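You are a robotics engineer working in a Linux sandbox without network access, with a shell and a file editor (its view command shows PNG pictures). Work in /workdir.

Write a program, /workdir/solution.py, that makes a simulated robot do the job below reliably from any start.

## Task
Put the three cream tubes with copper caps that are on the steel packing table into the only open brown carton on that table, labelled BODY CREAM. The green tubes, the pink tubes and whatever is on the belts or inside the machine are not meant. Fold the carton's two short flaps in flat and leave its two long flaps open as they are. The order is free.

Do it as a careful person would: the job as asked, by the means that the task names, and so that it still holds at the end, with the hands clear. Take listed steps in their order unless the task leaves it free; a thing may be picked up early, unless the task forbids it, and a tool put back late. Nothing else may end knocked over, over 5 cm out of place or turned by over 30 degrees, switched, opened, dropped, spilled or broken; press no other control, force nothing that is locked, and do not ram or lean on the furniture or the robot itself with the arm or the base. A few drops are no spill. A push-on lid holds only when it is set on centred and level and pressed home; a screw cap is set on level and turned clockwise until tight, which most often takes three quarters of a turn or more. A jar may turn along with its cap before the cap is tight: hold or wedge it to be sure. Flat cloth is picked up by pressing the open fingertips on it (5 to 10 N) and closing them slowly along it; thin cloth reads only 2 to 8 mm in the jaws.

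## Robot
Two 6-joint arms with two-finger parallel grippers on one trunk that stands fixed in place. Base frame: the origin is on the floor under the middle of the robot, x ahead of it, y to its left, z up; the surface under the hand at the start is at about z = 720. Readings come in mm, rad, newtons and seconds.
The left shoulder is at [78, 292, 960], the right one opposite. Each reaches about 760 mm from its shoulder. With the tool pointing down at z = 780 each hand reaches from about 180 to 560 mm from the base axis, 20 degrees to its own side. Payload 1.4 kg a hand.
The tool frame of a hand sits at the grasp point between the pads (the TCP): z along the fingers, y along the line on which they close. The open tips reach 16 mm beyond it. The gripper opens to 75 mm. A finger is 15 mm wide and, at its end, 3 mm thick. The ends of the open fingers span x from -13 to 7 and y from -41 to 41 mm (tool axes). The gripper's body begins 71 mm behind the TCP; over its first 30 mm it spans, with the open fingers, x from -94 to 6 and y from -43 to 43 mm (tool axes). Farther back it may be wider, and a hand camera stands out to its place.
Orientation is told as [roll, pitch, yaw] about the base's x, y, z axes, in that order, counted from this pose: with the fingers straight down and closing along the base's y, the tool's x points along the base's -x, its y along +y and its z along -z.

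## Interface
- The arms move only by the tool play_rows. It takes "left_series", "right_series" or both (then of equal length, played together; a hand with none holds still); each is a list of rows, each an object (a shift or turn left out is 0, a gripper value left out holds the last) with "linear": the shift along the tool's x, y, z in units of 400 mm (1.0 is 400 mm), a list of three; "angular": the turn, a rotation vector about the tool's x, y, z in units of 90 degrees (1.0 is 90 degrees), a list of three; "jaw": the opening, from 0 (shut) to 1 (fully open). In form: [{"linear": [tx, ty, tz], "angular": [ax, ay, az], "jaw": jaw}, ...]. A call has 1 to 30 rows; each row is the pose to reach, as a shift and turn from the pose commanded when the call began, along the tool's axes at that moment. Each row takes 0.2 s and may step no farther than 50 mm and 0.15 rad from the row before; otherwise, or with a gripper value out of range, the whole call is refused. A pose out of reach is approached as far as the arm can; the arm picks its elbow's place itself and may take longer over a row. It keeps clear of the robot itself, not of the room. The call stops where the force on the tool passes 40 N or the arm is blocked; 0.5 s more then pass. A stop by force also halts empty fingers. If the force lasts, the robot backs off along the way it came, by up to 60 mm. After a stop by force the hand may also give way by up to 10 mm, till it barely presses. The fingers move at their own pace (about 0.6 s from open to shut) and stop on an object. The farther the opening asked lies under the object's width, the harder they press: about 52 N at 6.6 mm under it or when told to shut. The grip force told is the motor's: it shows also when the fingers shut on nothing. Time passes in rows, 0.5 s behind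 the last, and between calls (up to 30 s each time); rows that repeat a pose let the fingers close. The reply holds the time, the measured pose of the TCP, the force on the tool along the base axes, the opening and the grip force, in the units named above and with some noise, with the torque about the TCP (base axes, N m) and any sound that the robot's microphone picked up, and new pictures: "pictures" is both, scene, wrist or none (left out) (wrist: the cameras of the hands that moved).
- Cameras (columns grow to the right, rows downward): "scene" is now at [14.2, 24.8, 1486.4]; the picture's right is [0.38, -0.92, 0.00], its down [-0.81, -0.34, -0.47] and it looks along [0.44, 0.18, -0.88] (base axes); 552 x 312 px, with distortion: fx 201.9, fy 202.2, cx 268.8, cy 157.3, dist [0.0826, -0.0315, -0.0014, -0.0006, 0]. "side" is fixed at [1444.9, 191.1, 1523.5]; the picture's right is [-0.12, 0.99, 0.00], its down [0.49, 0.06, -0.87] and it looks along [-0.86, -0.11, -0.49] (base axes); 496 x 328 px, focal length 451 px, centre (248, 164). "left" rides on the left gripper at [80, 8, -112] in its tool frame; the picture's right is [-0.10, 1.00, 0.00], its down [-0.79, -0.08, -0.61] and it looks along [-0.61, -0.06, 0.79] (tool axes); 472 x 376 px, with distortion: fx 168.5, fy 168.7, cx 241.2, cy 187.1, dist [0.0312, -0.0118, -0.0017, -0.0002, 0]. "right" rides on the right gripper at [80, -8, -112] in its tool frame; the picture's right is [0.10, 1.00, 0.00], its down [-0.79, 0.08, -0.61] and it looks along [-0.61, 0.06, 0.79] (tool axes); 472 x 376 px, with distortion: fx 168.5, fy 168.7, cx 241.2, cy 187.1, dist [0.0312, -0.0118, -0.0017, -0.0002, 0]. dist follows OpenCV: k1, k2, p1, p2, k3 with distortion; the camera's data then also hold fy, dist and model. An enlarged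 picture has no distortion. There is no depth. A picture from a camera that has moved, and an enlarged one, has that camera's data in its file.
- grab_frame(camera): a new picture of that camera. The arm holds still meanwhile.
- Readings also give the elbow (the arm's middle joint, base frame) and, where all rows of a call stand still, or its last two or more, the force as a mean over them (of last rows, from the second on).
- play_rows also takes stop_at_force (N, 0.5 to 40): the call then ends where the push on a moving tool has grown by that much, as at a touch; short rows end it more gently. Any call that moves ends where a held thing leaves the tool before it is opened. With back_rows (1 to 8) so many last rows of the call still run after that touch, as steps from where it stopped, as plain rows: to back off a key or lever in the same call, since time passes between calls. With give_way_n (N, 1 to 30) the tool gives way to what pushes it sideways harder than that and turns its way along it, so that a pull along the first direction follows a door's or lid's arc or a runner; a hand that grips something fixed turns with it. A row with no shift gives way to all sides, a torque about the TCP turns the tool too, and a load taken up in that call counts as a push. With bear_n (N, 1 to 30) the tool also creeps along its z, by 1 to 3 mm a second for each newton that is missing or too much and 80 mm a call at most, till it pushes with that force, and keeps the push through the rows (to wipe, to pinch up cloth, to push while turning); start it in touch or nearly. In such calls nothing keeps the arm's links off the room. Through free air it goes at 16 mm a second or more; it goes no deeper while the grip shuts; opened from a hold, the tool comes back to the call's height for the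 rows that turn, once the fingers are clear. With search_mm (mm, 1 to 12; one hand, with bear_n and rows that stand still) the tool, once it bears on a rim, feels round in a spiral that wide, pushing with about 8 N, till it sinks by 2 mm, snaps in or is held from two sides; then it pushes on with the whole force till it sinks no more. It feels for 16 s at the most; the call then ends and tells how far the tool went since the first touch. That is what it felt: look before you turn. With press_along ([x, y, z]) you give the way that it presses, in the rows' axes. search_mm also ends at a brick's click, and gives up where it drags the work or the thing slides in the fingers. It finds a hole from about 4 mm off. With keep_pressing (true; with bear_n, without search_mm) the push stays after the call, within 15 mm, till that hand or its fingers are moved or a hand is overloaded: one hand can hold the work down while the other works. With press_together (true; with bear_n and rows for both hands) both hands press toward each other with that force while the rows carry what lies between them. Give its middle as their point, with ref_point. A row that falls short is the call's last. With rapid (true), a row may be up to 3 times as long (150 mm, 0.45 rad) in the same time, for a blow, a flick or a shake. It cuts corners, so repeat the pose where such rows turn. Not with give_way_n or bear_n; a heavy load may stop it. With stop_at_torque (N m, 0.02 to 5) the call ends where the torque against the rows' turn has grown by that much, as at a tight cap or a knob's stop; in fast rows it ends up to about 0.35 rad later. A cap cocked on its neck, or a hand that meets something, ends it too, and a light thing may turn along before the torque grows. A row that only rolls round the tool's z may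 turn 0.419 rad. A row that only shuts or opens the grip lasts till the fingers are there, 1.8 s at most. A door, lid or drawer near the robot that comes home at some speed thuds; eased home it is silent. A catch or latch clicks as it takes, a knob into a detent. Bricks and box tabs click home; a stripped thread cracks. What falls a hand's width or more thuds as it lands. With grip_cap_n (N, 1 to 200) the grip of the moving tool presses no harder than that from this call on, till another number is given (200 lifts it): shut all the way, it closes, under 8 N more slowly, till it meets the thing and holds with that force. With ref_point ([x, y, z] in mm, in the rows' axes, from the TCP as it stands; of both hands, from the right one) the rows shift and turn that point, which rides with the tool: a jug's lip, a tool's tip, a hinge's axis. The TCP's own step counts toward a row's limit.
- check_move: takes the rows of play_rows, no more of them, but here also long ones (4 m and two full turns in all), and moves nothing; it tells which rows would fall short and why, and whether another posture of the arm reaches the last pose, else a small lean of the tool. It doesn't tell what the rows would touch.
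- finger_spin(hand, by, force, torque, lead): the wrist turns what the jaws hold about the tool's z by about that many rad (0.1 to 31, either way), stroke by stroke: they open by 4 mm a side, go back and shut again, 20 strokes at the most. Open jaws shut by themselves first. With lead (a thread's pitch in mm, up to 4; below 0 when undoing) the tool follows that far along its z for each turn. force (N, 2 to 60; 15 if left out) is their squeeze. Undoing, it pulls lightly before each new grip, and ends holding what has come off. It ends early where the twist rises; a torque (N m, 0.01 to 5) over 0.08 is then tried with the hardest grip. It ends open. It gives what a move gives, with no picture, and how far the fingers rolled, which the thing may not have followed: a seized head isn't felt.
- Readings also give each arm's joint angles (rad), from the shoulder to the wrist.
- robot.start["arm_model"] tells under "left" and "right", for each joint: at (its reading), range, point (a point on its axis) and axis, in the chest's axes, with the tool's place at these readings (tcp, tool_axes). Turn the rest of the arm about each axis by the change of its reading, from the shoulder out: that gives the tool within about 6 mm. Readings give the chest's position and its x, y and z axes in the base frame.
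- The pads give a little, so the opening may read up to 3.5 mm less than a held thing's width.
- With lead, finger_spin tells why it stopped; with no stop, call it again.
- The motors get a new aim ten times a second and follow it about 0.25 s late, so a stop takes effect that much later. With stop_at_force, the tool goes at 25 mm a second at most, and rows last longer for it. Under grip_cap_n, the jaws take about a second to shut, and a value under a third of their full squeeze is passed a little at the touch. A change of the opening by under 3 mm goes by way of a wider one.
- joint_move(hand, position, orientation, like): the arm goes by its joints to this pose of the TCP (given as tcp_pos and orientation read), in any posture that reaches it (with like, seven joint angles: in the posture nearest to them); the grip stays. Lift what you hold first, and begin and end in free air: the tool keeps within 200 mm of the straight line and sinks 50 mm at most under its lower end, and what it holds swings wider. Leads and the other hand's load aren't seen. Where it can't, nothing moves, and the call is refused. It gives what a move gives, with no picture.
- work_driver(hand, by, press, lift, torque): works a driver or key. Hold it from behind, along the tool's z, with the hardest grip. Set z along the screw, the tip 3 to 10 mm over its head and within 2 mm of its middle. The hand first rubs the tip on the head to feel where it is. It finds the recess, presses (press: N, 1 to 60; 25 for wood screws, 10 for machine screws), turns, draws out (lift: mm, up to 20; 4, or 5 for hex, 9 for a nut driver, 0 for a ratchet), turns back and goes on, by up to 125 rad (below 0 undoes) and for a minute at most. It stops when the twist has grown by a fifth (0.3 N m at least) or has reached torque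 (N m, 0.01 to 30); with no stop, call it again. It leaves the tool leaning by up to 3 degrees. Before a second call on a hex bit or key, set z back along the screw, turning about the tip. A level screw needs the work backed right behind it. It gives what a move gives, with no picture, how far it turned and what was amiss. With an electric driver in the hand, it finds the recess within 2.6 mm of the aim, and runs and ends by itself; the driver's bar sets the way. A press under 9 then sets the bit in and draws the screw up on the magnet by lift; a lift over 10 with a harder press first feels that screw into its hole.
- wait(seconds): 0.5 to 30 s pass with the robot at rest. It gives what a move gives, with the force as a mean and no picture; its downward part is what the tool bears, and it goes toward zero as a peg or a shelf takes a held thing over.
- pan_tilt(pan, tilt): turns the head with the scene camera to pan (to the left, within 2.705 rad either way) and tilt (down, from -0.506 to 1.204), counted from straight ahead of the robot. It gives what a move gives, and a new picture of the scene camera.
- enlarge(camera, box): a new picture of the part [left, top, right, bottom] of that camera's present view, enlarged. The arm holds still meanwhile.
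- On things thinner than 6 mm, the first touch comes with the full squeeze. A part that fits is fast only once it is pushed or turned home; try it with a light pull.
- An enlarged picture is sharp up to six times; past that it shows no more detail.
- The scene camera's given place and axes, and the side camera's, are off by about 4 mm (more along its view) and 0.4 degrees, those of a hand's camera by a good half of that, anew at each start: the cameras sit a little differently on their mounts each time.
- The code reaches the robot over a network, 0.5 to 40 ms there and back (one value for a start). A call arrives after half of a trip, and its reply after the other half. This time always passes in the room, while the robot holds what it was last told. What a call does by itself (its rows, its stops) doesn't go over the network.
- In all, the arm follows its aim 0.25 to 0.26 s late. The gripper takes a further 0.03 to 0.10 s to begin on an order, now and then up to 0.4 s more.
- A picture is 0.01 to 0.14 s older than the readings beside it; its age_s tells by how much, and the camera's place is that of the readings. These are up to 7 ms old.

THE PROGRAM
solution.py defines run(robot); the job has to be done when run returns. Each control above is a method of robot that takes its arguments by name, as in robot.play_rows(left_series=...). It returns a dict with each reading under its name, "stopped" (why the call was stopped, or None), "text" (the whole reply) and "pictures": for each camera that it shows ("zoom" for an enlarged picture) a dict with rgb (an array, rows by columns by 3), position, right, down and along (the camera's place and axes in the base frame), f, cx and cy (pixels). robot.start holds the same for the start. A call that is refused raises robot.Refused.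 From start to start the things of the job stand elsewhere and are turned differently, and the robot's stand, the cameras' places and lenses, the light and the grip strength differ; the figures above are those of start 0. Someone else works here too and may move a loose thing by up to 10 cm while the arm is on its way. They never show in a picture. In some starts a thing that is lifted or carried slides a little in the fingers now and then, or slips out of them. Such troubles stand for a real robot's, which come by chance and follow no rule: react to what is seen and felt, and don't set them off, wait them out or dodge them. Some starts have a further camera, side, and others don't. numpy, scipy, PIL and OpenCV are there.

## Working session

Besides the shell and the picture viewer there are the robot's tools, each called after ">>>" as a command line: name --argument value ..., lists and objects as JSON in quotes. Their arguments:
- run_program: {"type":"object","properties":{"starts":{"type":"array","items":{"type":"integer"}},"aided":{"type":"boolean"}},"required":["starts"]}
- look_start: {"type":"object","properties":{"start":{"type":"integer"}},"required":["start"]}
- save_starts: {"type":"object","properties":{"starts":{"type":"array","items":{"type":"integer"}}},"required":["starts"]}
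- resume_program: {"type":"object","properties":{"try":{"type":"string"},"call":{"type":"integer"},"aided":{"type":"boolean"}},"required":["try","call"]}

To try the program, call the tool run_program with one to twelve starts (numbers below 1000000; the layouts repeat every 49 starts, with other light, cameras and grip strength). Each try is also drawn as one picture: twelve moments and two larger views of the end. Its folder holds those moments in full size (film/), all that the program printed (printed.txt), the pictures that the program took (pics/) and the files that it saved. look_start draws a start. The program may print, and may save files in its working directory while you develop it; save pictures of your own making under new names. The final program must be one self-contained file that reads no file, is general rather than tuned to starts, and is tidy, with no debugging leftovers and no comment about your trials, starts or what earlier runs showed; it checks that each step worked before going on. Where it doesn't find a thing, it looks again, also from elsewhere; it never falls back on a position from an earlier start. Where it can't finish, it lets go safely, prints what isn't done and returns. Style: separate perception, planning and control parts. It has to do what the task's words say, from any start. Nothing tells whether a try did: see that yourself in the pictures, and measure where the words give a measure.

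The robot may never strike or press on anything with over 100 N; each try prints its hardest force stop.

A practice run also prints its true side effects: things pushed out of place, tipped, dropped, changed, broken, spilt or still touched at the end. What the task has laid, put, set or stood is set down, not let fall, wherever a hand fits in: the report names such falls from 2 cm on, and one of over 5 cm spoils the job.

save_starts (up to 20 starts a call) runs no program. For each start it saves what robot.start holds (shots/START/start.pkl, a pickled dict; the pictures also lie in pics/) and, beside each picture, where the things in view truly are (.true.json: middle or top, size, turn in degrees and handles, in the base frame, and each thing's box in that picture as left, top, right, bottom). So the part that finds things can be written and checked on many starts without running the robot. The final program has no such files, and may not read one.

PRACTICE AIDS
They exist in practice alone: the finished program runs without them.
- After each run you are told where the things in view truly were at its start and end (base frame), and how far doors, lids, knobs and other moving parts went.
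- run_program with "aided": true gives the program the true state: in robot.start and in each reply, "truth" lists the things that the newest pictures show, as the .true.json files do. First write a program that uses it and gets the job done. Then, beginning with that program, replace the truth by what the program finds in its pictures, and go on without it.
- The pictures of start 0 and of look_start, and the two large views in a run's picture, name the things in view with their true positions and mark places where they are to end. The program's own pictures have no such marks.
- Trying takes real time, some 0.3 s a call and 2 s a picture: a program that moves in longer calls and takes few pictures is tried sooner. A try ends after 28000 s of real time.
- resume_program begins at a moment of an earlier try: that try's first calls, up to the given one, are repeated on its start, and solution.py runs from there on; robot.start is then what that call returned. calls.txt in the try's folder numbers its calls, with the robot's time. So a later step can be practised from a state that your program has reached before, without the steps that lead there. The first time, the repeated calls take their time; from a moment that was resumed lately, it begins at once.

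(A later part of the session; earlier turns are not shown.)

>>> run_program --starts '[299,295,306,307,308,309,310,311,312,313,314,315]'

```text
start 299: the program ran to its end; ended at 268 s after 140 calls; force stops 0; side effects: none; picture: runs/028_start299/film.png
truly, at the start (base frame, mm): body cream tube middle [480.0, 354.0, 730.0], turned 0.0 degrees; cardboard carton middle [524.0, 27.0, 777.0], turned -84.0 degrees; body cream tube middle [420.0, -207.0, 730.0], turned 0.0 degrees; body cream tube middle [560.0, -206.0, 730.0], turned 0.0 degrees; left carton flap middle [512.0, 139.0, 859.0], turned to -35.0 degrees (shut 90.0, open 0.0); right carton flap middle [536.0, -85.0, 859.0], turned to -35.0 degrees (shut 90.0, open 0.0); front carton flap middle [436.0, 17.0, 862.0], turned to -35.0 degrees (shut 90.0, open 0.0); tube cap middle [420.0, -286.0, 740.0], turned 0.0 degrees; back carton flap middle [612.0, 37.0, 862.0], turned to -35.0 degrees (shut 90.0, open 0.0); tube cap middle [480.0, 275.0, 740.0], turned 0.0 degrees
truly, at the end (base frame, mm): body cream tube middle [477.0, 31.0, 736.0], turned -177.0 degrees; cardboard carton middle [522.0, 27.0, 777.0], turned -83.0 degrees; body cream tube middle [560.0, 16.0, 755.0], turned -169.0 degrees; body cream tube middle [540.0, 21.0, 736.0], turned -169.0 degrees; left carton flap middle [515.0, 87.0, 832.0], turned to 88.5 degrees (shut 90.0, open 0.0); right carton flap middle [530.0, -32.0, 832.0], turned to 89.7 degrees (shut 90.0, open 0.0); lot card middle [385.0, -610.0, 721.0], turned -90.0 degrees; tube cap middle [388.0, 677.0, 740.0], turned 178.0 degrees; foot balm tube middle [390.0, 756.0, 730.0], turned 178.0 degrees; rubber stamp middle [520.0,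 -580.0, 759.0], turned -85.0 degrees; ink pad middle [510.0, -695.0, 728.0], turned -90.0 degrees
truly, parts that move: left carton flap turns from 90 (shut) to 0 (open) degrees: -35 at the start, -35 to 88.7 on the way, 88.5 at the end; right carton flap turns from 90 (shut) to 0 (open) degrees: -35 at the start, -35 to 89.7 on the way, 89.7 at the end; front carton flap turns from 90 (shut) to 0 (open) degrees: -35 at the start, -35 to -34.9 on the way, -34.9 at the end; back carton flap turns from 90 (shut) to 0 (open) degrees: -35 at the start, -35 to -34.9 on the way, -34.9 at the end; carton belt button slides from 0 (shut) to 4 (open) mm: -0 at the start, -0 to -0 on the way, -0 at the end; tray belt button slides from 0 (shut) to 4 (open) mm: -0 at the start, -0 to -0 on the way, -0 at the end; belt speed switch turns from -40 (shut) to 40 (open) degrees: -40 at the start, -40 to -40 on the way, -40 at the end
Done: three tubes packed, both short flaps folded in.

start 295: the program ran to its end; ended at 291 s after 156 calls; force stops 0; side effects: none; picture: runs/028_start295/film.png
truly, at the start (base frame, mm): body cream tube middle [430.0, 354.0, 730.0], turned 0.0 degrees; cardboard carton middle [457.0, 103.0, 777.0], turned -75.0 degrees; body cream tube middle [370.0, -207.0, 730.0], turned 0.0 degrees; body cream tube middle [510.0, -206.0, 730.0], turned 0.0 degrees; left carton flap middle [427.0, 212.0, 859.0], turned to -35.0 degrees (shut 90.0, open 0.0); right carton flap middle [487.0, -6.0, 859.0], turned to -35.0 degrees (shut 90.0, open 0.0); front carton flap middle [372.0, 79.0, 862.0], turned to -35.0 degrees (shut 90.0, open 0.0); tube cap middle [338.0, 677.0, 740.0], turned 178.0 degrees; tube cap middle [370.0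, -286.0, 740.0], turned 0.0 degrees; back carton flap middle [543.0, 127.0, 862.0], turned to -35.0 degrees (shut 90.0, open 0.0); foot balm tube middle [340.0, 756.0, 730.0], turned 178.0 degrees; tube cap middle [430.0, 275.0, 740.0], turned 0.0 degrees; tube cap middle [510.0, -285.0, 740.0], turned 0.0 degrees; foot balm tube middle [410.0, 754.0, 730.0], turned -6.0 degrees; tube cap middle [538.0, 679.0, 755.0], turned 90.0 degrees
truly, at the end (base frame, mm): body cream tube middle [434.0, 87.0, 736.0], turned -168.0 degrees; cardboard carton middle [457.0, 103.0, 777.0], turned -75.0 degrees; body cream tube middle [459.0, 103.0, 760.0], turned 16.0 degrees; body cream tube middle [485.0, 102.0, 736.0], turned -164.0 degrees; left carton flap middle [441.0, 161.0, 832.0], turned to 89.3 degrees (shut 90.0, open 0.0); right carton flap middle [473.0, 45.0, 832.0], turned to 89.1 degrees (shut 90.0, open 0.0); lot card middle [335.0, -610.0, 721.0], turned -90.0 degrees; tube cap middle [338.0, 677.0, 740.0], turned 178.0 degrees; rubber stamp middle [470.0, -580.0, 759.0], turned -85.0 degrees; foot balm tube middle [340.0, 756.0, 730.0], turned 178.0 degrees; ink pad middle [460.0, -695.0, 728.0], turned -90.0 degrees; foot balm tube middle [410.0, 754.0, 730.0], turned -6.0 degrees
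truly, parts that move: left carton flap turns from 90 (shut) to 0 (open) degrees: -35 at the start, -78.1 to 89.3 on the way, 89.3 at the end; right carton flap turns from 90 (shut) to 0 (open) degrees: -35 at the start, -35 to 89.4 on the way, 89.1 at the end; front carton flap turns from 90 (shut) to 0 (open) degrees: -35 at the start, -35 to -34.9 on the way, -34.9 at the end; back carton flap turns from 90 (shut) to 0 (open) degrees: -35 at the start, -35 to -34.9 on the way, -34.9 at the end; carton belt button slides from 0 (shut) to 4 (open) mm: -0 at the start, -0 to -0 on the way, -0 at the end; tray belt button slides from 0 (shut) to 4 (open) mm: -0 at the start, -0 to -0 on the way, -0 at the end; belt speed switch turns from -40 (shut) to 40 (open) degrees: -40 at the start, -40 to -40 on the way, -40 at the end; front folder spindle knob turns from 0 (shut) to 180 (open) degrees: 0 at the start, 0 to 0 on the way, 0 at the end
Done: three tubes packed, both short flaps folded in.

start 306: the program ran to its end; ended at 383 s after 182 calls; force stops 0; side effects: none; picture: runs/028_start306/film.png
truly, at the start (base frame, mm): body cream tube middle [430.0, 354.0, 730.0], turned 0.0 degrees; cardboard carton middle [409.0, 136.0, 777.0], turned -104.0 degrees; body cream tube middle [370.0, -206.0, 730.0], turned 0.0 degrees; body cream tube middle [510.0, -206.0, 730.0], turned 0.0 degrees; left carton flap middle [437.0, 245.0, 859.0], turned to -35.0 degrees (shut 90.0, open 0.0); right carton flap middle [381.0, 27.0, 859.0], turned to -35.0 degrees (shut 90.0, open 0.0); tube cap middle [370.0, -286.0, 740.0], turned 0.0 degrees; tube cap middle [510.0, -285.0, 740.0], turned 0.0 degrees; carton belt button middle [630.0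, -495.0, 791.0], slid to -0.0 (shut 0.0, open 4.0); rubber stamp middle [470.0, -580.0, 759.0], turned -85.0 degrees; tube cap middle [337.0, 677.0, 740.0], turned 178.0 degrees; lot card middle [335.0, -610.0, 721.0], turned -90.0 degrees; tray belt button middle [630.0, -555.0, 791.0], slid to -0.0 (shut 0.0, open 4.0); front carton flap middle [323.0, 158.0, 862.0], turned to -35.0 degrees (shut 90.0, open 0.0); belt speed switch middle [711.0, -525.0, 800.0], turned to -40.0 degrees (shut -40.0, open 40.0); foot balm tube middle [340.0, 756.0, 730.0], turned 178.0 degrees
truly, at the end (base frame, mm): body cream tube middle [454.0, 120.0, 736.0], turned 162.0 degrees; cardboard carton middle [411.0, 136.0, 777.0], turned -105.0 degrees; body cream tube middle [385.0, 151.0, 736.0], turned -11.0 degrees; body cream tube middle [414.0, 134.0, 747.0], turned 157.0 degrees; left carton flap middle [426.0, 194.0, 832.0], turned to 89.8 degrees (shut 90.0, open 0.0); right carton flap middle [396.0, 78.0, 832.0], turned to 88.9 degrees (shut 90.0, open 0.0); lot card middle [335.0, -610.0, 721.0], turned -90.0 degrees; tube cap middle [337.0, 677.0, 740.0], turned 178.0 degrees; rubber stamp middle [470.0, -580.0, 759.0], turned -85.0 degrees; foot balm tube middle [340.0, 756.0, 730.0], turned 178.0 degrees; front carton flap middle [325.0, 158.0, 862.0], turned to -34.8 degrees (shut 90.0, open 0.0); ink pad middle [460.0, -695.0, 728.0], turned -90.0 degrees; foot balm tube middle [409.0, 754.0, 730.0], turned -6.0 degrees
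truly, parts that move: left carton flap turns from 90 (shut) to 0 (open) degrees: -35 at the start, -78.2 to 90 on the way, 89.8 at the end; right carton flap turns from 90 (shut) to 0 (open) degrees: -35 at the start, -79.1 to 88.9 on the way, 88.9 at the end; carton belt button slides from 0 (shut) to 4 (open) mm: -0 at the start, -0 to -0 on the way, -0 at the end; tray belt button slides from 0 (shut) to 4 (open) mm: -0 at the start, -0 to -0 on the way, -0 at the end; front carton flap turns from 90 (shut) to 0 (open) degrees: -35 at the start, -35 to -34.8 on the way, -34.8 at the end; belt speed switch turns from -40 (shut) to 40 (open) degrees: -40 at the start, -40 to -40 on the way, -40 at the end; tube belt button slides from 0 (shut) to 4 (open) mm: -0 at the start, -0 to -0 on the way, -0 at the end; back carton flap turns from 90 (shut) to 0 (open) degrees: -35 at the start, -35 to -34.8 on the way, -34.8 at the end
Done: three tubes packed, both short flaps folded in.

start 307: the program ran to its end; ended at 324 s after 164 calls; force stops 0; side effects: none; picture: runs/028_start307/film.png
truly, at the start (base frame, mm): body cream tube middle [430.0, 404.0, 730.0], turned 0.0 degrees; cardboard carton middle [401.0, 175.0, 777.0], turned 85.0 degrees; body cream tube middle [370.0, -156.0, 730.0], turned 0.0 degrees; body cream tube middle [510.0, -156.0, 730.0], turned 0.0 degrees; left carton flap middle [392.0, 63.0, 859.0], turned to -35.0 degrees (shut 90.0, open 0.0); right carton flap middle [410.0, 287.0, 859.0], turned to -35.0 degrees (shut 90.0, open 0.0); tube cap middle [370.0, -236.0, 740.0], turned 0.0 degrees; back carton flap middle [313.0, 182.0, 862.0], turned to -35.0 degrees (shut 90.0, open 0.0); tube cap middle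 [510.0, -235.0, 740.0], turned 0.0 degrees; front carton flap middle [489.0, 168.0, 862.0], turned to -35.0 degrees (shut 90.0, open 0.0); rubber stamp middle [470.0, -530.0, 759.0], turned -85.0 degrees; carton belt button middle [630.0, -445.0, 791.0], slid to -0.0 (shut 0.0, open 4.0); lot card middle [335.0, -560.0, 721.0], turned -90.0 degrees; tray belt button middle [630.0, -505.0, 791.0], slid to -0.0 (shut 0.0, open 4.0); tube cap middle [430.0, 325.0, 740.0], turned 0.0 degrees; tube belt button middle [630.0, -565.0, 791.0], slid to -0.0 (shut 0.0, open 4.0)
truly, at the end (base frame, mm): body cream tube middle [444.0, 165.0, 736.0], turned 173.0 degrees; cardboard carton middle [401.0, 175.0, 777.0], turned 85.0 degrees; body cream tube middle [383.0, 173.0, 736.0], turned 176.0 degrees; body cream tube middle [395.0, 176.0, 758.0], turned -7.0 degrees; left carton flap middle [396.0, 115.0, 832.0], turned to 88.6 degrees (shut 90.0, open 0.0); right carton flap middle [406.0, 235.0, 831.0], turned to 90.7 degrees (shut 90.0, open 0.0); lot card middle [335.0, -560.0, 721.0], turned -90.0 degrees; tube cap middle [337.0, 727.0, 740.0], turned 178.0 degrees; rubber stamp middle [470.0, -530.0, 759.0], turned -85.0 degrees; back carton flap middle [313.0, 182.0, 862.0], turned to -34.9 degrees (shut 90.0, open 0.0); ink pad middle [460.0, -645.0, 728.0], turned -90.0 degrees; foot balm tube middle [340.0, 806.0, 730.0], turned 178.0 degrees; tube cap middle [388.0, 252.0, 745.0], turned 176.0 degrees
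truly, parts that move: left carton flap turns from 90 (shut) to 0 (open) degrees: -35 at the start, -84.6 to 88.6 on the way, 88.6 at the end; right carton flap turns from 90 (shut) to 0 (open) degrees: -35 at the start, -35 to 90.9 on the way, 90.7 at the end; back carton flap turns from 90 (shut) to 0 (open) degrees: -35 at the start, -35 to -34.9 on the way, -34.9 at the end; front carton flap turns from 90 (shut) to 0 (open) degrees: -35 at the start, -35 to -34.9 on the way, -34.9 at the end; carton belt button slides from 0 (shut) to 4 (open) mm: -0 at the start, -0 to -0 on the way, -0 at the end; tray belt button slides from 0 (shut) to 4 (open) mm: -0 at the start, -0 to -0 on the way, -0 at the end; tube belt button slides from 0 (shut) to 4 (open) mm: -0 at the start, -0 to -0 on the way, -0 at the end; belt speed switch turns from -40 (shut) to 40 (open) degrees: -40 at the start, -40 to -40 on the way, -40 at the end
Done: three tubes packed, both short flaps folded in.

start 308: the program ran to its end; ended at 345 s after 169 calls; force stops 0; side effects: none; picture: runs/028_start308/film.png
truly, at the start (base frame, mm): body cream tube middle [380.0, 354.0, 730.0], turned 0.0 degrees; cardboard carton middle [414.0, 112.0, 777.0], turned 134.0 degrees; body cream tube middle [320.0, -206.0, 730.0], turned 0.0 degrees; body cream tube middle [460.0, -206.0, 730.0], turned 0.0 degrees; left carton flap middle [493.0, 31.0, 859.0], turned to -35.0 degrees (shut 90.0, open 0.0); right carton flap middle [335.0, 193.0, 859.0], turned to -35.0 degrees (shut 90.0, open 0.0); tube cap middle [460.0, -285.0, 740.0], turned 0.0 degrees; tube cap middle [320.0, -286.0, 740.0], turned 0.0 degrees; back carton flap middle [351.0, 50.0, 862.0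], turned to -35.0 degrees (shut 90.0, open 0.0); front carton flap middle [477.0, 174.0, 862.0], turned to -35.0 degrees (shut 90.0, open 0.0); carton belt button middle [580.0, -495.0, 791.0], slid to -0.0 (shut 0.0, open 4.0); tube cap middle [380.0, 275.0, 740.0], turned 0.0 degrees; rubber stamp middle [420.0, -580.0, 759.0], turned -85.0 degrees; tray belt button middle [580.0, -555.0, 791.0], slid to -0.0 (shut 0.0, open 4.0); belt speed switch middle [661.0, -525.0, 800.0], turned to -40.0 degrees (shut -40.0, open 40.0); lot card middle [285.0, -610.0, 721.0], turned -90.0 degrees
truly, at the end (base frame, mm): body cream tube middle [396.0, 83.0, 736.0], turned -133.0 degrees; cardboard carton middle [414.0, 113.0, 777.0], turned 134.0 degrees; body cream tube middle [437.0, 127.0, 736.0], turned -135.0 degrees; body cream tube middle [419.0, 117.0, 757.0], turned 36.0 degrees; left carton flap middle [455.0, 69.0, 831.0], turned to 91.3 degrees (shut 90.0, open 0.0); right carton flap middle [372.0, 156.0, 831.0], turned to 90.9 degrees (shut 90.0, open 0.0); lot card middle [285.0, -610.0, 721.0], turned -90.0 degrees; tube cap middle [287.0, 677.0, 740.0], turned 178.0 degrees; rubber stamp middle [420.0, -580.0, 759.0], turned -85.0 degrees; foot balm tube middle [290.0, 756.0, 730.0], turned 178.0 degrees; ink pad middle [410.0, -695.0, 728.0], turned -90.0 degrees; foot balm tube middle [359.0, 754.0, 730.0], turned -6.0 degrees; tube cap middle [488.0, 679.0, 755.0], turned 90.0 degrees; carton belt button middle [580.0, -495.0, 791.0], slid to -0.0 (shut 0.0, open 4.0); tray belt button middle [580.0, -555.0, 791.0], slid to -0.0 (shut 0.0, open 4.0); tube belt button middle [580.0, -615.0, 791.0], slid to -0.0 (shut 0.0, open 4.0)
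truly, parts that move: left carton flap turns from 90 (shut) to 0 (open) degrees: -35 at the start, -35 to 91.5 on the way, 91.3 at the end; right carton flap turns from 90 (shut) to 0 (open) degrees: -35 at the start, -76.9 to 90.9 on the way, 90.9 at the end; back carton flap turns from 90 (shut) to 0 (open) degrees: -35 at the start, -35 to -34.9 on the way, -34.9 at the end; front carton flap turns from 90 (shut) to 0 (open) degrees: -35 at the start, -35 to -34.9 on the way, -34.9 at the end; carton belt button slides from 0 (shut) to 4 (open) mm: -0 at the start, -0 to -0 on the way, -0 at the end; tray belt button slides from 0 (shut) to 4 (open) mm: -0 at the start, -0 to -0 on the way, -0 at the end; belt speed switch turns from -40 (shut) to 40 (open) degrees: -40 at the start, -40 to -40 on the way, -40 at the end; tube belt button slides from 0 (shut) to 4 (open) mm: -0 at the start, -0 to -0 on the way, -0 at the end
Looking again: the carton may have been moved
Done: three tubes packed, both short flaps folded in.

start 309: the program ran to its end; ended at 328 s after 157 calls; force stops 0; side effects: none; picture: runs/028_start309/film.png
truly, at the start (base frame, mm): body cream tube middle [430.0, 404.0, 730.0], turned 0.0 degrees; cardboard carton middle [496.0, 160.0, 777.0], turned 29.0 degrees; body cream tube middle [370.0, -157.0, 730.0], turned 0.0 degrees; body cream tube middle [510.0, -156.0, 730.0], turned 0.0 degrees; left carton flap middle [398.0, 105.0, 859.0], turned to -35.0 degrees (shut 90.0, open 0.0); right carton flap middle [594.0, 215.0, 859.0], turned to -35.0 degrees (shut 90.0, open 0.0); back carton flap middle [453.0, 237.0, 862.0], turned to -35.0 degrees (shut 90.0, open 0.0); tube cap middle [430.0,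 325.0, 740.0], turned 0.0 degrees; front carton flap middle [539.0, 82.0, 862.0], turned to -35.0 degrees (shut 90.0, open 0.0); tube cap middle [370.0, -236.0, 740.0], turned 0.0 degrees; tube cap middle [510.0, -235.0, 740.0], turned 0.0 degrees
truly, at the end (base frame, mm): body cream tube middle [471.0, 188.0, 736.0], turned 118.0 degrees; cardboard carton middle [497.0, 158.0, 777.0], turned 29.0 degrees; body cream tube middle [513.0, 120.0, 736.0], turned 119.0 degrees; body cream tube middle [500.0, 168.0, 747.0], turned -52.0 degrees; left carton flap middle [444.0, 128.0, 832.0], turned to 89.7 degrees (shut 90.0, open 0.0); right carton flap middle [549.0, 187.0, 832.0], turned to 88.9 degrees (shut 90.0, open 0.0); lot card middle [335.0, -560.0, 721.0], turned -90.0 degrees; tube cap middle [338.0, 727.0, 740.0], turned 178.0 degrees; rubber stamp middle [470.0, -530.0, 759.0], turned -85.0 degrees; ink pad middle [460.0, -645.0, 728.0], turned -90.0 degrees; back carton flap middle [453.0, 235.0, 862.0], turned to -34.9 degrees (shut 90.0, open 0.0); foot balm tube middle [340.0, 806.0, 730.0], turned 178.0 degrees
truly, parts that move: left carton flap turns from 90 (shut) to 0 (open) degrees: -35 at the start, -76.2 to 89.9 on the way, 89.7 at the end; right carton flap turns from 90 (shut) to 0 (open) degrees: -35 at the start, -35 to 88.9 on the way, 88.9 at the end; back carton flap turns from 90 (shut) to 0 (open) degrees: -35 at the start, -35 to -34.9 on the way, -34.9 at the end; front carton flap turns from 90 (shut) to 0 (open) degrees: -35 at the start, -35 to -34.9 on the way, -34.9 at the end; carton belt button slides from 0 (shut) to 4 (open) mm: -0 at the start, -0 to -0 on the way, -0 at the end; tray belt button slides from 0 (shut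) to 4 (open) mm: -0 at the start, -0 to -0 on the way, -0 at the end; belt speed switch turns from -40 (shut) to 40 (open) degrees: -40 at the start, -40 to -40 on the way, -40 at the end; tube belt button slides from 0 (shut) to 4 (open) mm: -0 at the start, -0 to -0 on the way, -0 at the end
Done: three tubes packed, both short flaps folded in.

start 310: the program ran to its end; ended at 336 s after 155 calls; force stops 0; side effects: none; picture: runs/028_start310/film.png
truly, at the start (base frame, mm): body cream tube middle [430.0, 304.0, 730.0], turned 0.0 degrees; cardboard carton middle [529.0, 83.0, 777.0], turned 88.0 degrees; body cream tube middle [370.0, -257.0, 730.0], turned 0.0 degrees; body cream tube middle [510.0, -256.0, 730.0], turned 0.0 degrees; left carton flap middle [524.0, -30.0, 859.0], turned to -35.0 degrees (shut 90.0, open 0.0); right carton flap middle [534.0, 196.0, 859.0], turned to -35.0 degrees (shut 90.0, open 0.0); back carton flap middle [440.0, 86.0, 862.0], turned to -35.0 degrees (shut 90.0, open 0.0); tube cap middle [430.0, 225.0, 740.0], turned 0.0 degrees; front carton flap middle [618.0, 79.0, 862.0], turned to -35.0 degrees (shut 90.0, open 0.0); tube cap middle [370.0, -336.0, 740.0], turned 0.0 degrees
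truly, at the end (base frame, mm): body cream tube middle [559.0, 77.0, 736.0], turned 177.0 degrees; cardboard carton middle [530.0, 83.0, 777.0], turned 87.0 degrees; body cream tube middle [565.0, 81.0, 758.0], turned -5.0 degrees; body cream tube middle [512.0, 85.0, 736.0], turned 0.0 degrees; left carton flap middle [527.0, 23.0, 831.0], turned to 90.6 degrees (shut 90.0, open 0.0); right carton flap middle [532.0, 143.0, 832.0], turned to 88.5 degrees (shut 90.0, open 0.0); tube cap middle [338.0, 627.0, 740.0], turned 178.0 degrees; lot card middle [335.0, -660.0, 721.0], turned -90.0 degrees; foot balm tube middle [340.0, 706.0, 730.0], turned 178.0 degrees; rubber stamp middle [470.0, -630.0, 759.0], turned -85.0 degrees; foot balm tube middle [410.0, 704.0, 730.0], turned -6.0 degrees; ink pad middle [460.0, -745.0, 728.0], turned -90.0 degrees; tube cap middle [418.0, 783.0, 740.0], turned -6.0 degrees; tube cap middle [538.0, 629.0, 755.0], turned 90.0 degrees
truly, parts that move: left carton flap turns from 90 (shut) to 0 (open) degrees: -35 at the start, -81.4 to 90.6 on the way, 90.6 at the end; right carton flap turns from 90 (shut) to 0 (open) degrees: -35 at the start, -35 to 88.7 on the way, 88.5 at the end; back carton flap turns from 90 (shut) to 0 (open) degrees: -35 at the start, -35.1 to -35 on the way, -35 at the end; front carton flap turns from 90 (shut) to 0 (open) degrees: -35 at the start, -35 to -34.9 on the way, -34.9 at the end; front carton flap turns from 90 (shut) to 0 (open) degrees: -35 at the start, -35 to -35 on the way, -35 at the end; front carton flap turns from 90 (shut) to 0 (open) degrees: -8 at the start, -8 to -8 on the way, -8 at the end; front folder spindle knob turns from 0 (shut) to 180 (open) degrees: 0 at the start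, 0 to 0 on the way, 0 at the end; front carton flap turns from 90 (shut) to 0 (open) degrees: -35 at the start, -35 to -35 on the way, -35 at the end
Done: three tubes packed, both short flaps folded in.

start 311: the program ran to its end; ended at 308 s after 158 calls; force stops 0; side effects: none; picture: runs/028_start311/film.png
truly, at the start (base frame, mm): body cream tube middle [480.0, 354.0, 730.0], turned 0.0 degrees; cardboard carton middle [470.0, 125.0, 777.0], turned 160.0 degrees; body cream tube middle [420.0, -206.0, 730.0], turned 0.0 degrees; body cream tube middle [560.0, -206.0, 730.0], turned 0.0 degrees; left carton flap middle [576.0, 86.0, 859.0], turned to -35.0 degrees (shut 90.0, open 0.0); right carton flap middle [364.0, 164.0, 859.0], turned to -35.0 degrees (shut 90.0, open 0.0); tube cap middle [420.0, -286.0, 740.0], turned 0.0 degrees; tube cap middle [560.0, -285.0, 740.0], turned 0.0 degrees; rubber stamp middle [520.0, -580.0, 759.0], turned -85.0 degrees; back carton flap middle [440.0, 42.0, 862.0], turned to -35.0 degrees (shut 90.0, open 0.0); lot card middle [385.0, -610.0, 721.0], turned -90.0 degrees; carton belt button middle [680.0, -495.0, 791.0], slid to -0.0 (shut 0.0, open 4.0); tube cap middle [387.0, 677.0, 740.0], turned 178.0 degrees; tray belt button middle [680.0, -555.0, 791.0], slid to -0.0 (shut 0.0, open 4.0); foot balm tube middle [390.0, 756.0, 730.0], turned 178.0 degrees; front carton flap middle [500.0, 208.0, 862.0], turned to -35.0 degrees (shut 90.0, open 0.0)
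truly, at the end (base frame, mm): body cream tube middle [463.0, 106.0, 736.0], turned 73.0 degrees; cardboard carton middle [475.0, 126.0, 777.0], turned 162.0 degrees; body cream tube middle [487.0, 163.0, 760.0], turned -115.0 degrees; body cream tube middle [477.0, 162.0, 736.0], turned 74.0 degrees; left carton flap middle [532.0, 107.0, 832.0], turned to 89.9 degrees (shut 90.0, open 0.0); right carton flap middle [418.0, 145.0, 830.0], turned to 91.8 degrees (shut 90.0, open 0.0); lot card middle [385.0, -610.0, 721.0], turned -90.0 degrees; tube cap middle [387.0, 677.0, 740.0], turned 178.0 degrees; foot balm tube middle [390.0, 756.0, 730.0], turned 178.0 degrees; rubber stamp middle [520.0, -580.0, 759.0], turned -85.0 degrees; ink pad middle [510.0, -695.0, 728.0], turned -90.0 degrees
truly, parts that move: left carton flap turns from 90 (shut) to 0 (open) degrees: -35 at the start, -35 to 89.9 on the way, 89.9 at the end; right carton flap turns from 90 (shut) to 0 (open) degrees: -35 at the start, -76.5 to 92 on the way, 91.8 at the end; back carton flap turns from 90 (shut) to 0 (open) degrees: -35 at the start, -35 to -34.9 on the way, -34.9 at the end; carton belt button slides from 0 (shut) to 4 (open) mm: -0 at the start, -0 to -0 on the way, -0 at the end; tray belt button slides from 0 (shut) to 4 (open) mm: -0 at the start, -0 to -0 on the way, -0 at the end; front carton flap turns from 90 (shut) to 0 (open) degrees: -35 at the start, -35 to -34.9 on the way, -34.9 at the end; tube belt button slides from 0 (shut) to 4 (open) mm: -0 at the start, -0 to -0 on the way, -0 at the end; belt speed switch turns from -40 (shut) to 40 (open) degrees: -40 at the start, -40 to -40 on the way, -40 at the end
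Done: three tubes packed, both short flaps folded in.

start 312: the program ran to its end; ended at 240 s after 137 calls; force stops 0; side effects: none; picture: runs/028_start312/film.png
truly, at the start (base frame, mm): body cream tube middle [430.0, 304.0, 730.0], turned 0.0 degrees; cardboard carton middle [475.0, 9.0, 777.0], turned -95.0 degrees; body cream tube middle [370.0, -257.0, 730.0], turned 0.0 degrees; body cream tube middle [510.0, -256.0, 730.0], turned 0.0 degrees; left carton flap middle [486.0, 121.0, 859.0], turned to -35.0 degrees (shut 90.0, open 0.0); right carton flap middle [464.0, -103.0, 859.0], turned to -35.0 degrees (shut 90.0, open 0.0); front carton flap middle [387.0, 17.0, 862.0], turned to -35.0 degrees (shut 90.0, open 0.0); back carton flap middle [563.0, 1.0, 862.0], turned to -35.0 degrees (shut 90.0, open 0.0); tube cap middle [370.0, -336.0, 740.0], turned 0.0 degrees; tube cap middle [430.0, 225.0, 740.0], turned 0.0 degrees; tube cap middle [510.0, -335.0, 740.0], turned 0.0 degrees
truly, at the end (base frame, mm): body cream tube middle [455.0, 19.0, 736.0], turned 2.0 degrees; cardboard carton middle [475.0, 9.0, 777.0], turned -95.0 degrees; body cream tube middle [504.0, -2.0, 736.0], turned 177.0 degrees; body cream tube middle [509.0, 6.0, 760.0], turned 0.0 degrees; left carton flap middle [480.0, 69.0, 831.0], turned to 90.9 degrees (shut 90.0, open 0.0); right carton flap middle [469.0, -51.0, 832.0], turned to 89.9 degrees (shut 90.0, open 0.0); tube cap middle [338.0, 627.0, 740.0], turned 178.0 degrees; lot card middle [335.0, -660.0, 721.0], turned -90.0 degrees; foot balm tube middle [340.0, 706.0, 730.0], turned 178.0 degrees; rubber stamp middle [470.0, -630.0, 759.0], turned -85.0 degrees; foot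 balm tube middle [410.0, 704.0, 730.0], turned -6.0 degrees; ink pad middle [460.0, -745.0, 728.0], turned -90.0 degrees; tube cap middle [538.0, 629.0, 755.0], turned 90.0 degrees; tube cap middle [418.0, 783.0, 740.0], turned -6.0 degrees
truly, parts that move: left carton flap turns from 90 (shut) to 0 (open) degrees: -35 at the start, -35 to 91.1 on the way, 90.9 at the end; right carton flap turns from 90 (shut) to 0 (open) degrees: -35 at the start, -35 to 89.9 on the way, 89.9 at the end; front carton flap turns from 90 (shut) to 0 (open) degrees: -35 at the start, -35 to -34.9 on the way, -34.9 at the end; back carton flap turns from 90 (shut) to 0 (open) degrees: -35 at the start, -35 to -34.9 on the way, -34.9 at the end; carton belt button slides from 0 (shut) to 4 (open) mm: -0 at the start, -0 to -0 on the way, -0 at the end; tray belt button slides from 0 (shut) to 4 (open) mm: -0 at the start, -0 to -0 on the way, -0 at the end; belt speed switch turns from -40 (shut) to 40 (open) degrees: -40 at the start, -40 to -40 on the way, -40 at the end
Done: three tubes packed, both short flaps folded in.

start 313: the program ran to its end; ended at 334 s after 160 calls; force stops 0; side effects: none; picture: runs/028_start313/film.png
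truly, at the start (base frame, mm): body cream tube middle [480.0, 404.0, 730.0], turned 0.0 degrees; cardboard carton middle [492.0, 144.0, 777.0], turned -16.0 degrees; body cream tube middle [420.0, -156.0, 730.0], turned 0.0 degrees; body cream tube middle [560.0, -156.0, 730.0], turned 0.0 degrees; left carton flap middle [384.0, 175.0, 859.0], turned to -35.0 degrees (shut 90.0, open 0.0); right carton flap middle [600.0, 113.0, 859.0], turned to -35.0 degrees (shut 90.0, open 0.0); tube cap middle [420.0, -236.0, 740.0], turned 0.0 degrees; tube cap middle [560.0, -235.0, 740.0], turned 0.0 degrees; back carton flap middle [516.0, 229.0, 862.0], turned to -35.0 degrees (shut 90.0, open 0.0); front carton flap middle [468.0, 59.0, 862.0], turned to -35.0 degrees (shut 90.0, open 0.0); rubber stamp middle [520.0, -530.0, 759.0], turned -85.0 degrees; lot card middle [385.0, -560.0, 721.0], turned -90.0 degrees; carton belt button middle [680.0, -445.0, 791.0], slid to -0.0 (shut 0.0, open 4.0); tube cap middle [480.0, 325.0, 740.0], turned 0.0 degrees; tray belt button middle [680.0, -505.0, 791.0], slid to -0.0 (shut 0.0, open 4.0); ink pad middle [510.0, -645.0, 728.0], turned -90.0 degrees
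truly, at the end (base frame, mm): body cream tube middle [495.0, 114.0, 736.0], turned -107.0 degrees; cardboard carton middle [492.0, 144.0, 777.0], turned -17.0 degrees; body cream tube middle [497.0, 175.0, 736.0], turned 79.0 degrees; body cream tube middle [505.0, 186.0, 759.0], turned -110.0 degrees; left carton flap middle [435.0, 161.0, 831.0], turned to 90.1 degrees (shut 90.0, open 0.0); right carton flap middle [550.0, 126.0, 832.0], turned to 89.2 degrees (shut 90.0, open 0.0); lot card middle [385.0, -560.0, 721.0], turned -90.0 degrees; tube cap middle [387.0, 727.0, 740.0], turned 178.0 degrees; rubber stamp middle [520.0, -530.0, 759.0], turned -85.0 degrees; ink pad middle [510.0, -645.0, 728.0], turned -90.0 degrees; foot balm tube middle [390.0, 806.0, 730.0], turned 178.0 degrees
truly, parts that move: left carton flap turns from 90 (shut) to 0 (open) degrees: -35 at the start, -76.4 to 90.3 on the way, 90.1 at the end; right carton flap turns from 90 (shut) to 0 (open) degrees: -35 at the start, -35 to 89.2 on the way, 89.2 at the end; back carton flap turns from 90 (shut) to 0 (open) degrees: -35 at the start, -35 to -34.9 on the way, -34.9 at the end; front carton flap turns from 90 (shut) to 0 (open) degrees: -35 at the start, -35 to -34.2 on the way, -34.2 at the end; carton belt button slides from 0 (shut) to 4 (open) mm: -0 at the start, -0 to -0 on the way, -0 at the end; tray belt button slides from 0 (shut) to 4 (open) mm: -0 at the start, -0 to -0 on the way, -0 at the end; tube belt button slides from 0 (shut) to 4 (open) mm: -0 at the start, -0 to -0 on the way, -0 at the end; belt speed switch turns from -40 (shut) to 40 (open) degrees: -40 at the start, -40 to -40 on the way, -40 at the end
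Looking again: the carton may have been moved
Done: three tubes packed, both short flaps folded in.

start 314: the program ran to its end; ended at 308 s after 158 calls; force stops 0; side effects: none; picture: runs/028_start314/film.png
truly, at the start (base frame, mm): body cream tube middle [380.0, 354.0, 730.0], turned 0.0 degrees; cardboard carton middle [440.0, 23.0, 777.0], turned -2.0 degrees; body cream tube middle [320.0, -206.0, 730.0], turned 0.0 degrees; body cream tube middle [460.0, -206.0, 730.0], turned 0.0 degrees; left carton flap middle [327.0, 27.0, 859.0], turned to -35.0 degrees (shut 90.0, open 0.0); right carton flap middle [553.0, 19.0, 859.0], turned to -35.0 degrees (shut 90.0, open 0.0); front carton flap middle [437.0, -66.0, 862.0], turned to -35.0 degrees (shut 90.0, open 0.0); back carton flap middle [443.0, 112.0, 862.0], turned to -35.0 degrees (shut 90.0, open 0.0); tube cap middle [288.0, 677.0, 740.0], turned 178.0 degrees; tube cap middle [320.0, -286.0, 740.0], turned 0.0 degrees; tube cap middle [380.0, 275.0, 740.0], turned 0.0 degrees; tube cap middle [460.0, -285.0, 740.0], turned 0.0 degrees; foot balm tube middle [290.0, 756.0, 730.0], turned 178.0 degrees; tube cap middle [488.0, 679.0, 755.0], turned 90.0 degrees; foot balm tube middle [360.0, 754.0, 730.0], turned -6.0 degrees
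truly, at the end (base frame, mm): body cream tube middle [448.0, -22.0, 736.0], turned -88.0 degrees; cardboard carton middle [440.0, 23.0, 777.0], turned -2.0 degrees; body cream tube middle [448.0, 23.0, 742.0], turned -83.0 degrees; body cream tube middle [451.0, 68.0, 736.0], turned -96.0 degrees; left carton flap middle [380.0, 25.0, 832.0], turned to 89.8 degrees (shut 90.0, open 0.0); right carton flap middle [500.0, 21.0, 832.0], turned to 88.5 degrees (shut 90.0, open 0.0); lot card middle [285.0, -610.0, 721.0], turned -90.0 degrees; tube cap middle [288.0, 677.0, 740.0], turned 178.0 degrees; rubber stamp middle [420.0, -580.0, 759.0], turned -85.0 degrees; foot balm tube middle [290.0, 756.0, 730.0], turned 178.0 degrees; ink pad middle [410.0, -695.0, 728.0], turned -90.0 degrees; foot balm tube middle [360.0, 754.0, 730.0], turned -6.0 degrees; tube cap middle [488.0, 679.0, 755.0], turned 90.0 degrees; carton belt button middle [580.0, -495.0, 791.0], slid to -0.0 (shut 0.0, open 4.0); tray belt button middle [580.0, -555.0, 791.0], slid to -0.0 (shut 0.0, open 4.0); tube belt button middle [580.0, -615.0, 791.0], slid to -0.0 (shut 0.0, open 4.0)
truly, parts that move: left carton flap turns from 90 (shut) to 0 (open) degrees: -35 at the start, -79.2 to 89.9 on the way, 89.8 at the end; right carton flap turns from 90 (shut) to 0 (open) degrees: -35 at the start, -35 to 88.5 on the way, 88.5 at the end; front carton flap turns from 90 (shut) to 0 (open) degrees: -35 at the start, -35 to -34.9 on the way, -34.9 at the end; back carton flap turns from 90 (shut) to 0 (open) degrees: -35 at the start, -35 to -34.9 on the way, -34.9 at the end; carton belt button slides from 0 (shut) to 4 (open) mm: -0 at the start, -0 to -0 on the way, -0 at the end; tray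 belt button slides from 0 (shut) to 4 (open) mm: -0 at the start, -0 to -0 on the way, -0 at the end; belt speed switch turns from -40 (shut) to 40 (open) degrees: -40 at the start, -40 to -40 on the way, -40 at the end; front carton flap turns from 90 (shut) to 0 (open) degrees: -34.9 at the start, -34.9 to -34.9 on the way, -34.9 at the end
Done: three tubes packed, both short flaps folded in.

start 315: the program ran to its end; ended at 311 s after 161 calls; force stops 0; side effects: none; picture: runs/028_start315/film.png
truly, at the start (base frame, mm): body cream tube middle [430.0, 354.0, 730.0], turned 0.0 degrees; cardboard carton middle [450.0, 108.0, 777.0], turned 136.0 degrees; body cream tube middle [370.0, -206.0, 730.0], turned 0.0 degrees; body cream tube middle [510.0, -206.0, 730.0], turned 0.0 degrees; left carton flap middle [531.0, 30.0, 859.0], turned to -35.0 degrees (shut 90.0, open 0.0); right carton flap middle [369.0, 186.0, 859.0], turned to -35.0 degrees (shut 90.0, open 0.0); tube cap middle [370.0, -286.0, 740.0], turned 0.0 degrees; tube cap middle [510.0, -285.0, 740.0], turned 0.0 degrees; carton belt button middle [630.0, -495.0, 791.0], slid to -0.0 (shut 0.0, open 4.0); rubber stamp middle [470.0, -580.0, 759.0], turned -85.0 degrees; back carton flap middle [389.0, 44.0, 862.0], turned to -35.0 degrees (shut 90.0, open 0.0); tube cap middle [337.0, 677.0, 740.0], turned 178.0 degrees; lot card middle [335.0, -610.0, 721.0], turned -90.0 degrees; tray belt button middle [630.0, -555.0, 791.0], slid to -0.0 (shut 0.0, open 4.0); foot balm tube middle [340.0, 756.0, 730.0], turned 178.0 degrees; belt speed switch middle [711.0, -525.0, 800.0], turned to -40.0 degrees (shut -40.0, open 40.0)
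truly, at the end (base frame, mm): body cream tube middle [438.0, 82.0, 736.0], turned -136.0 degrees; cardboard carton middle [450.0, 107.0, 777.0], turned 136.0 degrees; body cream tube middle [465.0, 123.0, 758.0], turned 56.0 degrees; body cream tube middle [476.0, 128.0, 736.0], turned -136.0 degrees; left carton flap middle [493.0, 66.0, 831.0], turned to 90.6 degrees (shut 90.0, open 0.0); right carton flap middle [407.0, 149.0, 831.0], turned to 90.5 degrees (shut 90.0, open 0.0); lot card middle [335.0, -610.0, 721.0], turned -90.0 degrees; tube cap middle [337.0, 677.0, 740.0], turned 178.0 degrees; foot balm tube middle [340.0, 756.0, 730.0], turned 178.0 degrees; rubber stamp middle [470.0, -580.0, 759.0], turned -85.0 degrees; ink pad middle [460.0, -695.0, 728.0], turned -90.0 degrees; foot balm tube middle [409.0, 754.0, 730.0], turned -6.0 degrees
truly, parts that move: left carton flap turns from 90 (shut) to 0 (open) degrees: -35 at the start, -35 to 90.8 on the way, 90.6 at the end; right carton flap turns from 90 (shut) to 0 (open) degrees: -35 at the start, -78.1 to 90.5 on the way, 90.5 at the end; carton belt button slides from 0 (shut) to 4 (open) mm: -0 at the start, -0 to -0 on the way, -0 at the end; back carton flap turns from 90 (shut) to 0 (open) degrees: -35 at the start, -35 to -34.9 on the way, -34.9 at the end; tray belt button slides from 0 (shut) to 4 (open) mm: -0 at the start, -0 to -0 on the way, -0 at the end; belt speed switch turns from -40 (shut) to 40 (open) degrees: -40 at the start, -40 to -40 on the way, -40 at the end; front carton flap turns from 90 (shut) to 0 (open) degrees: -35 at the start, -35 to -34.9 on the way, -34.9 at the end; front folder spindle knob turns from 0 (shut) to 180 (open) degrees: 0 at the start,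 0 to 0 on the way, 0 at the end
Done: three tubes packed, both short flaps folded in.
```

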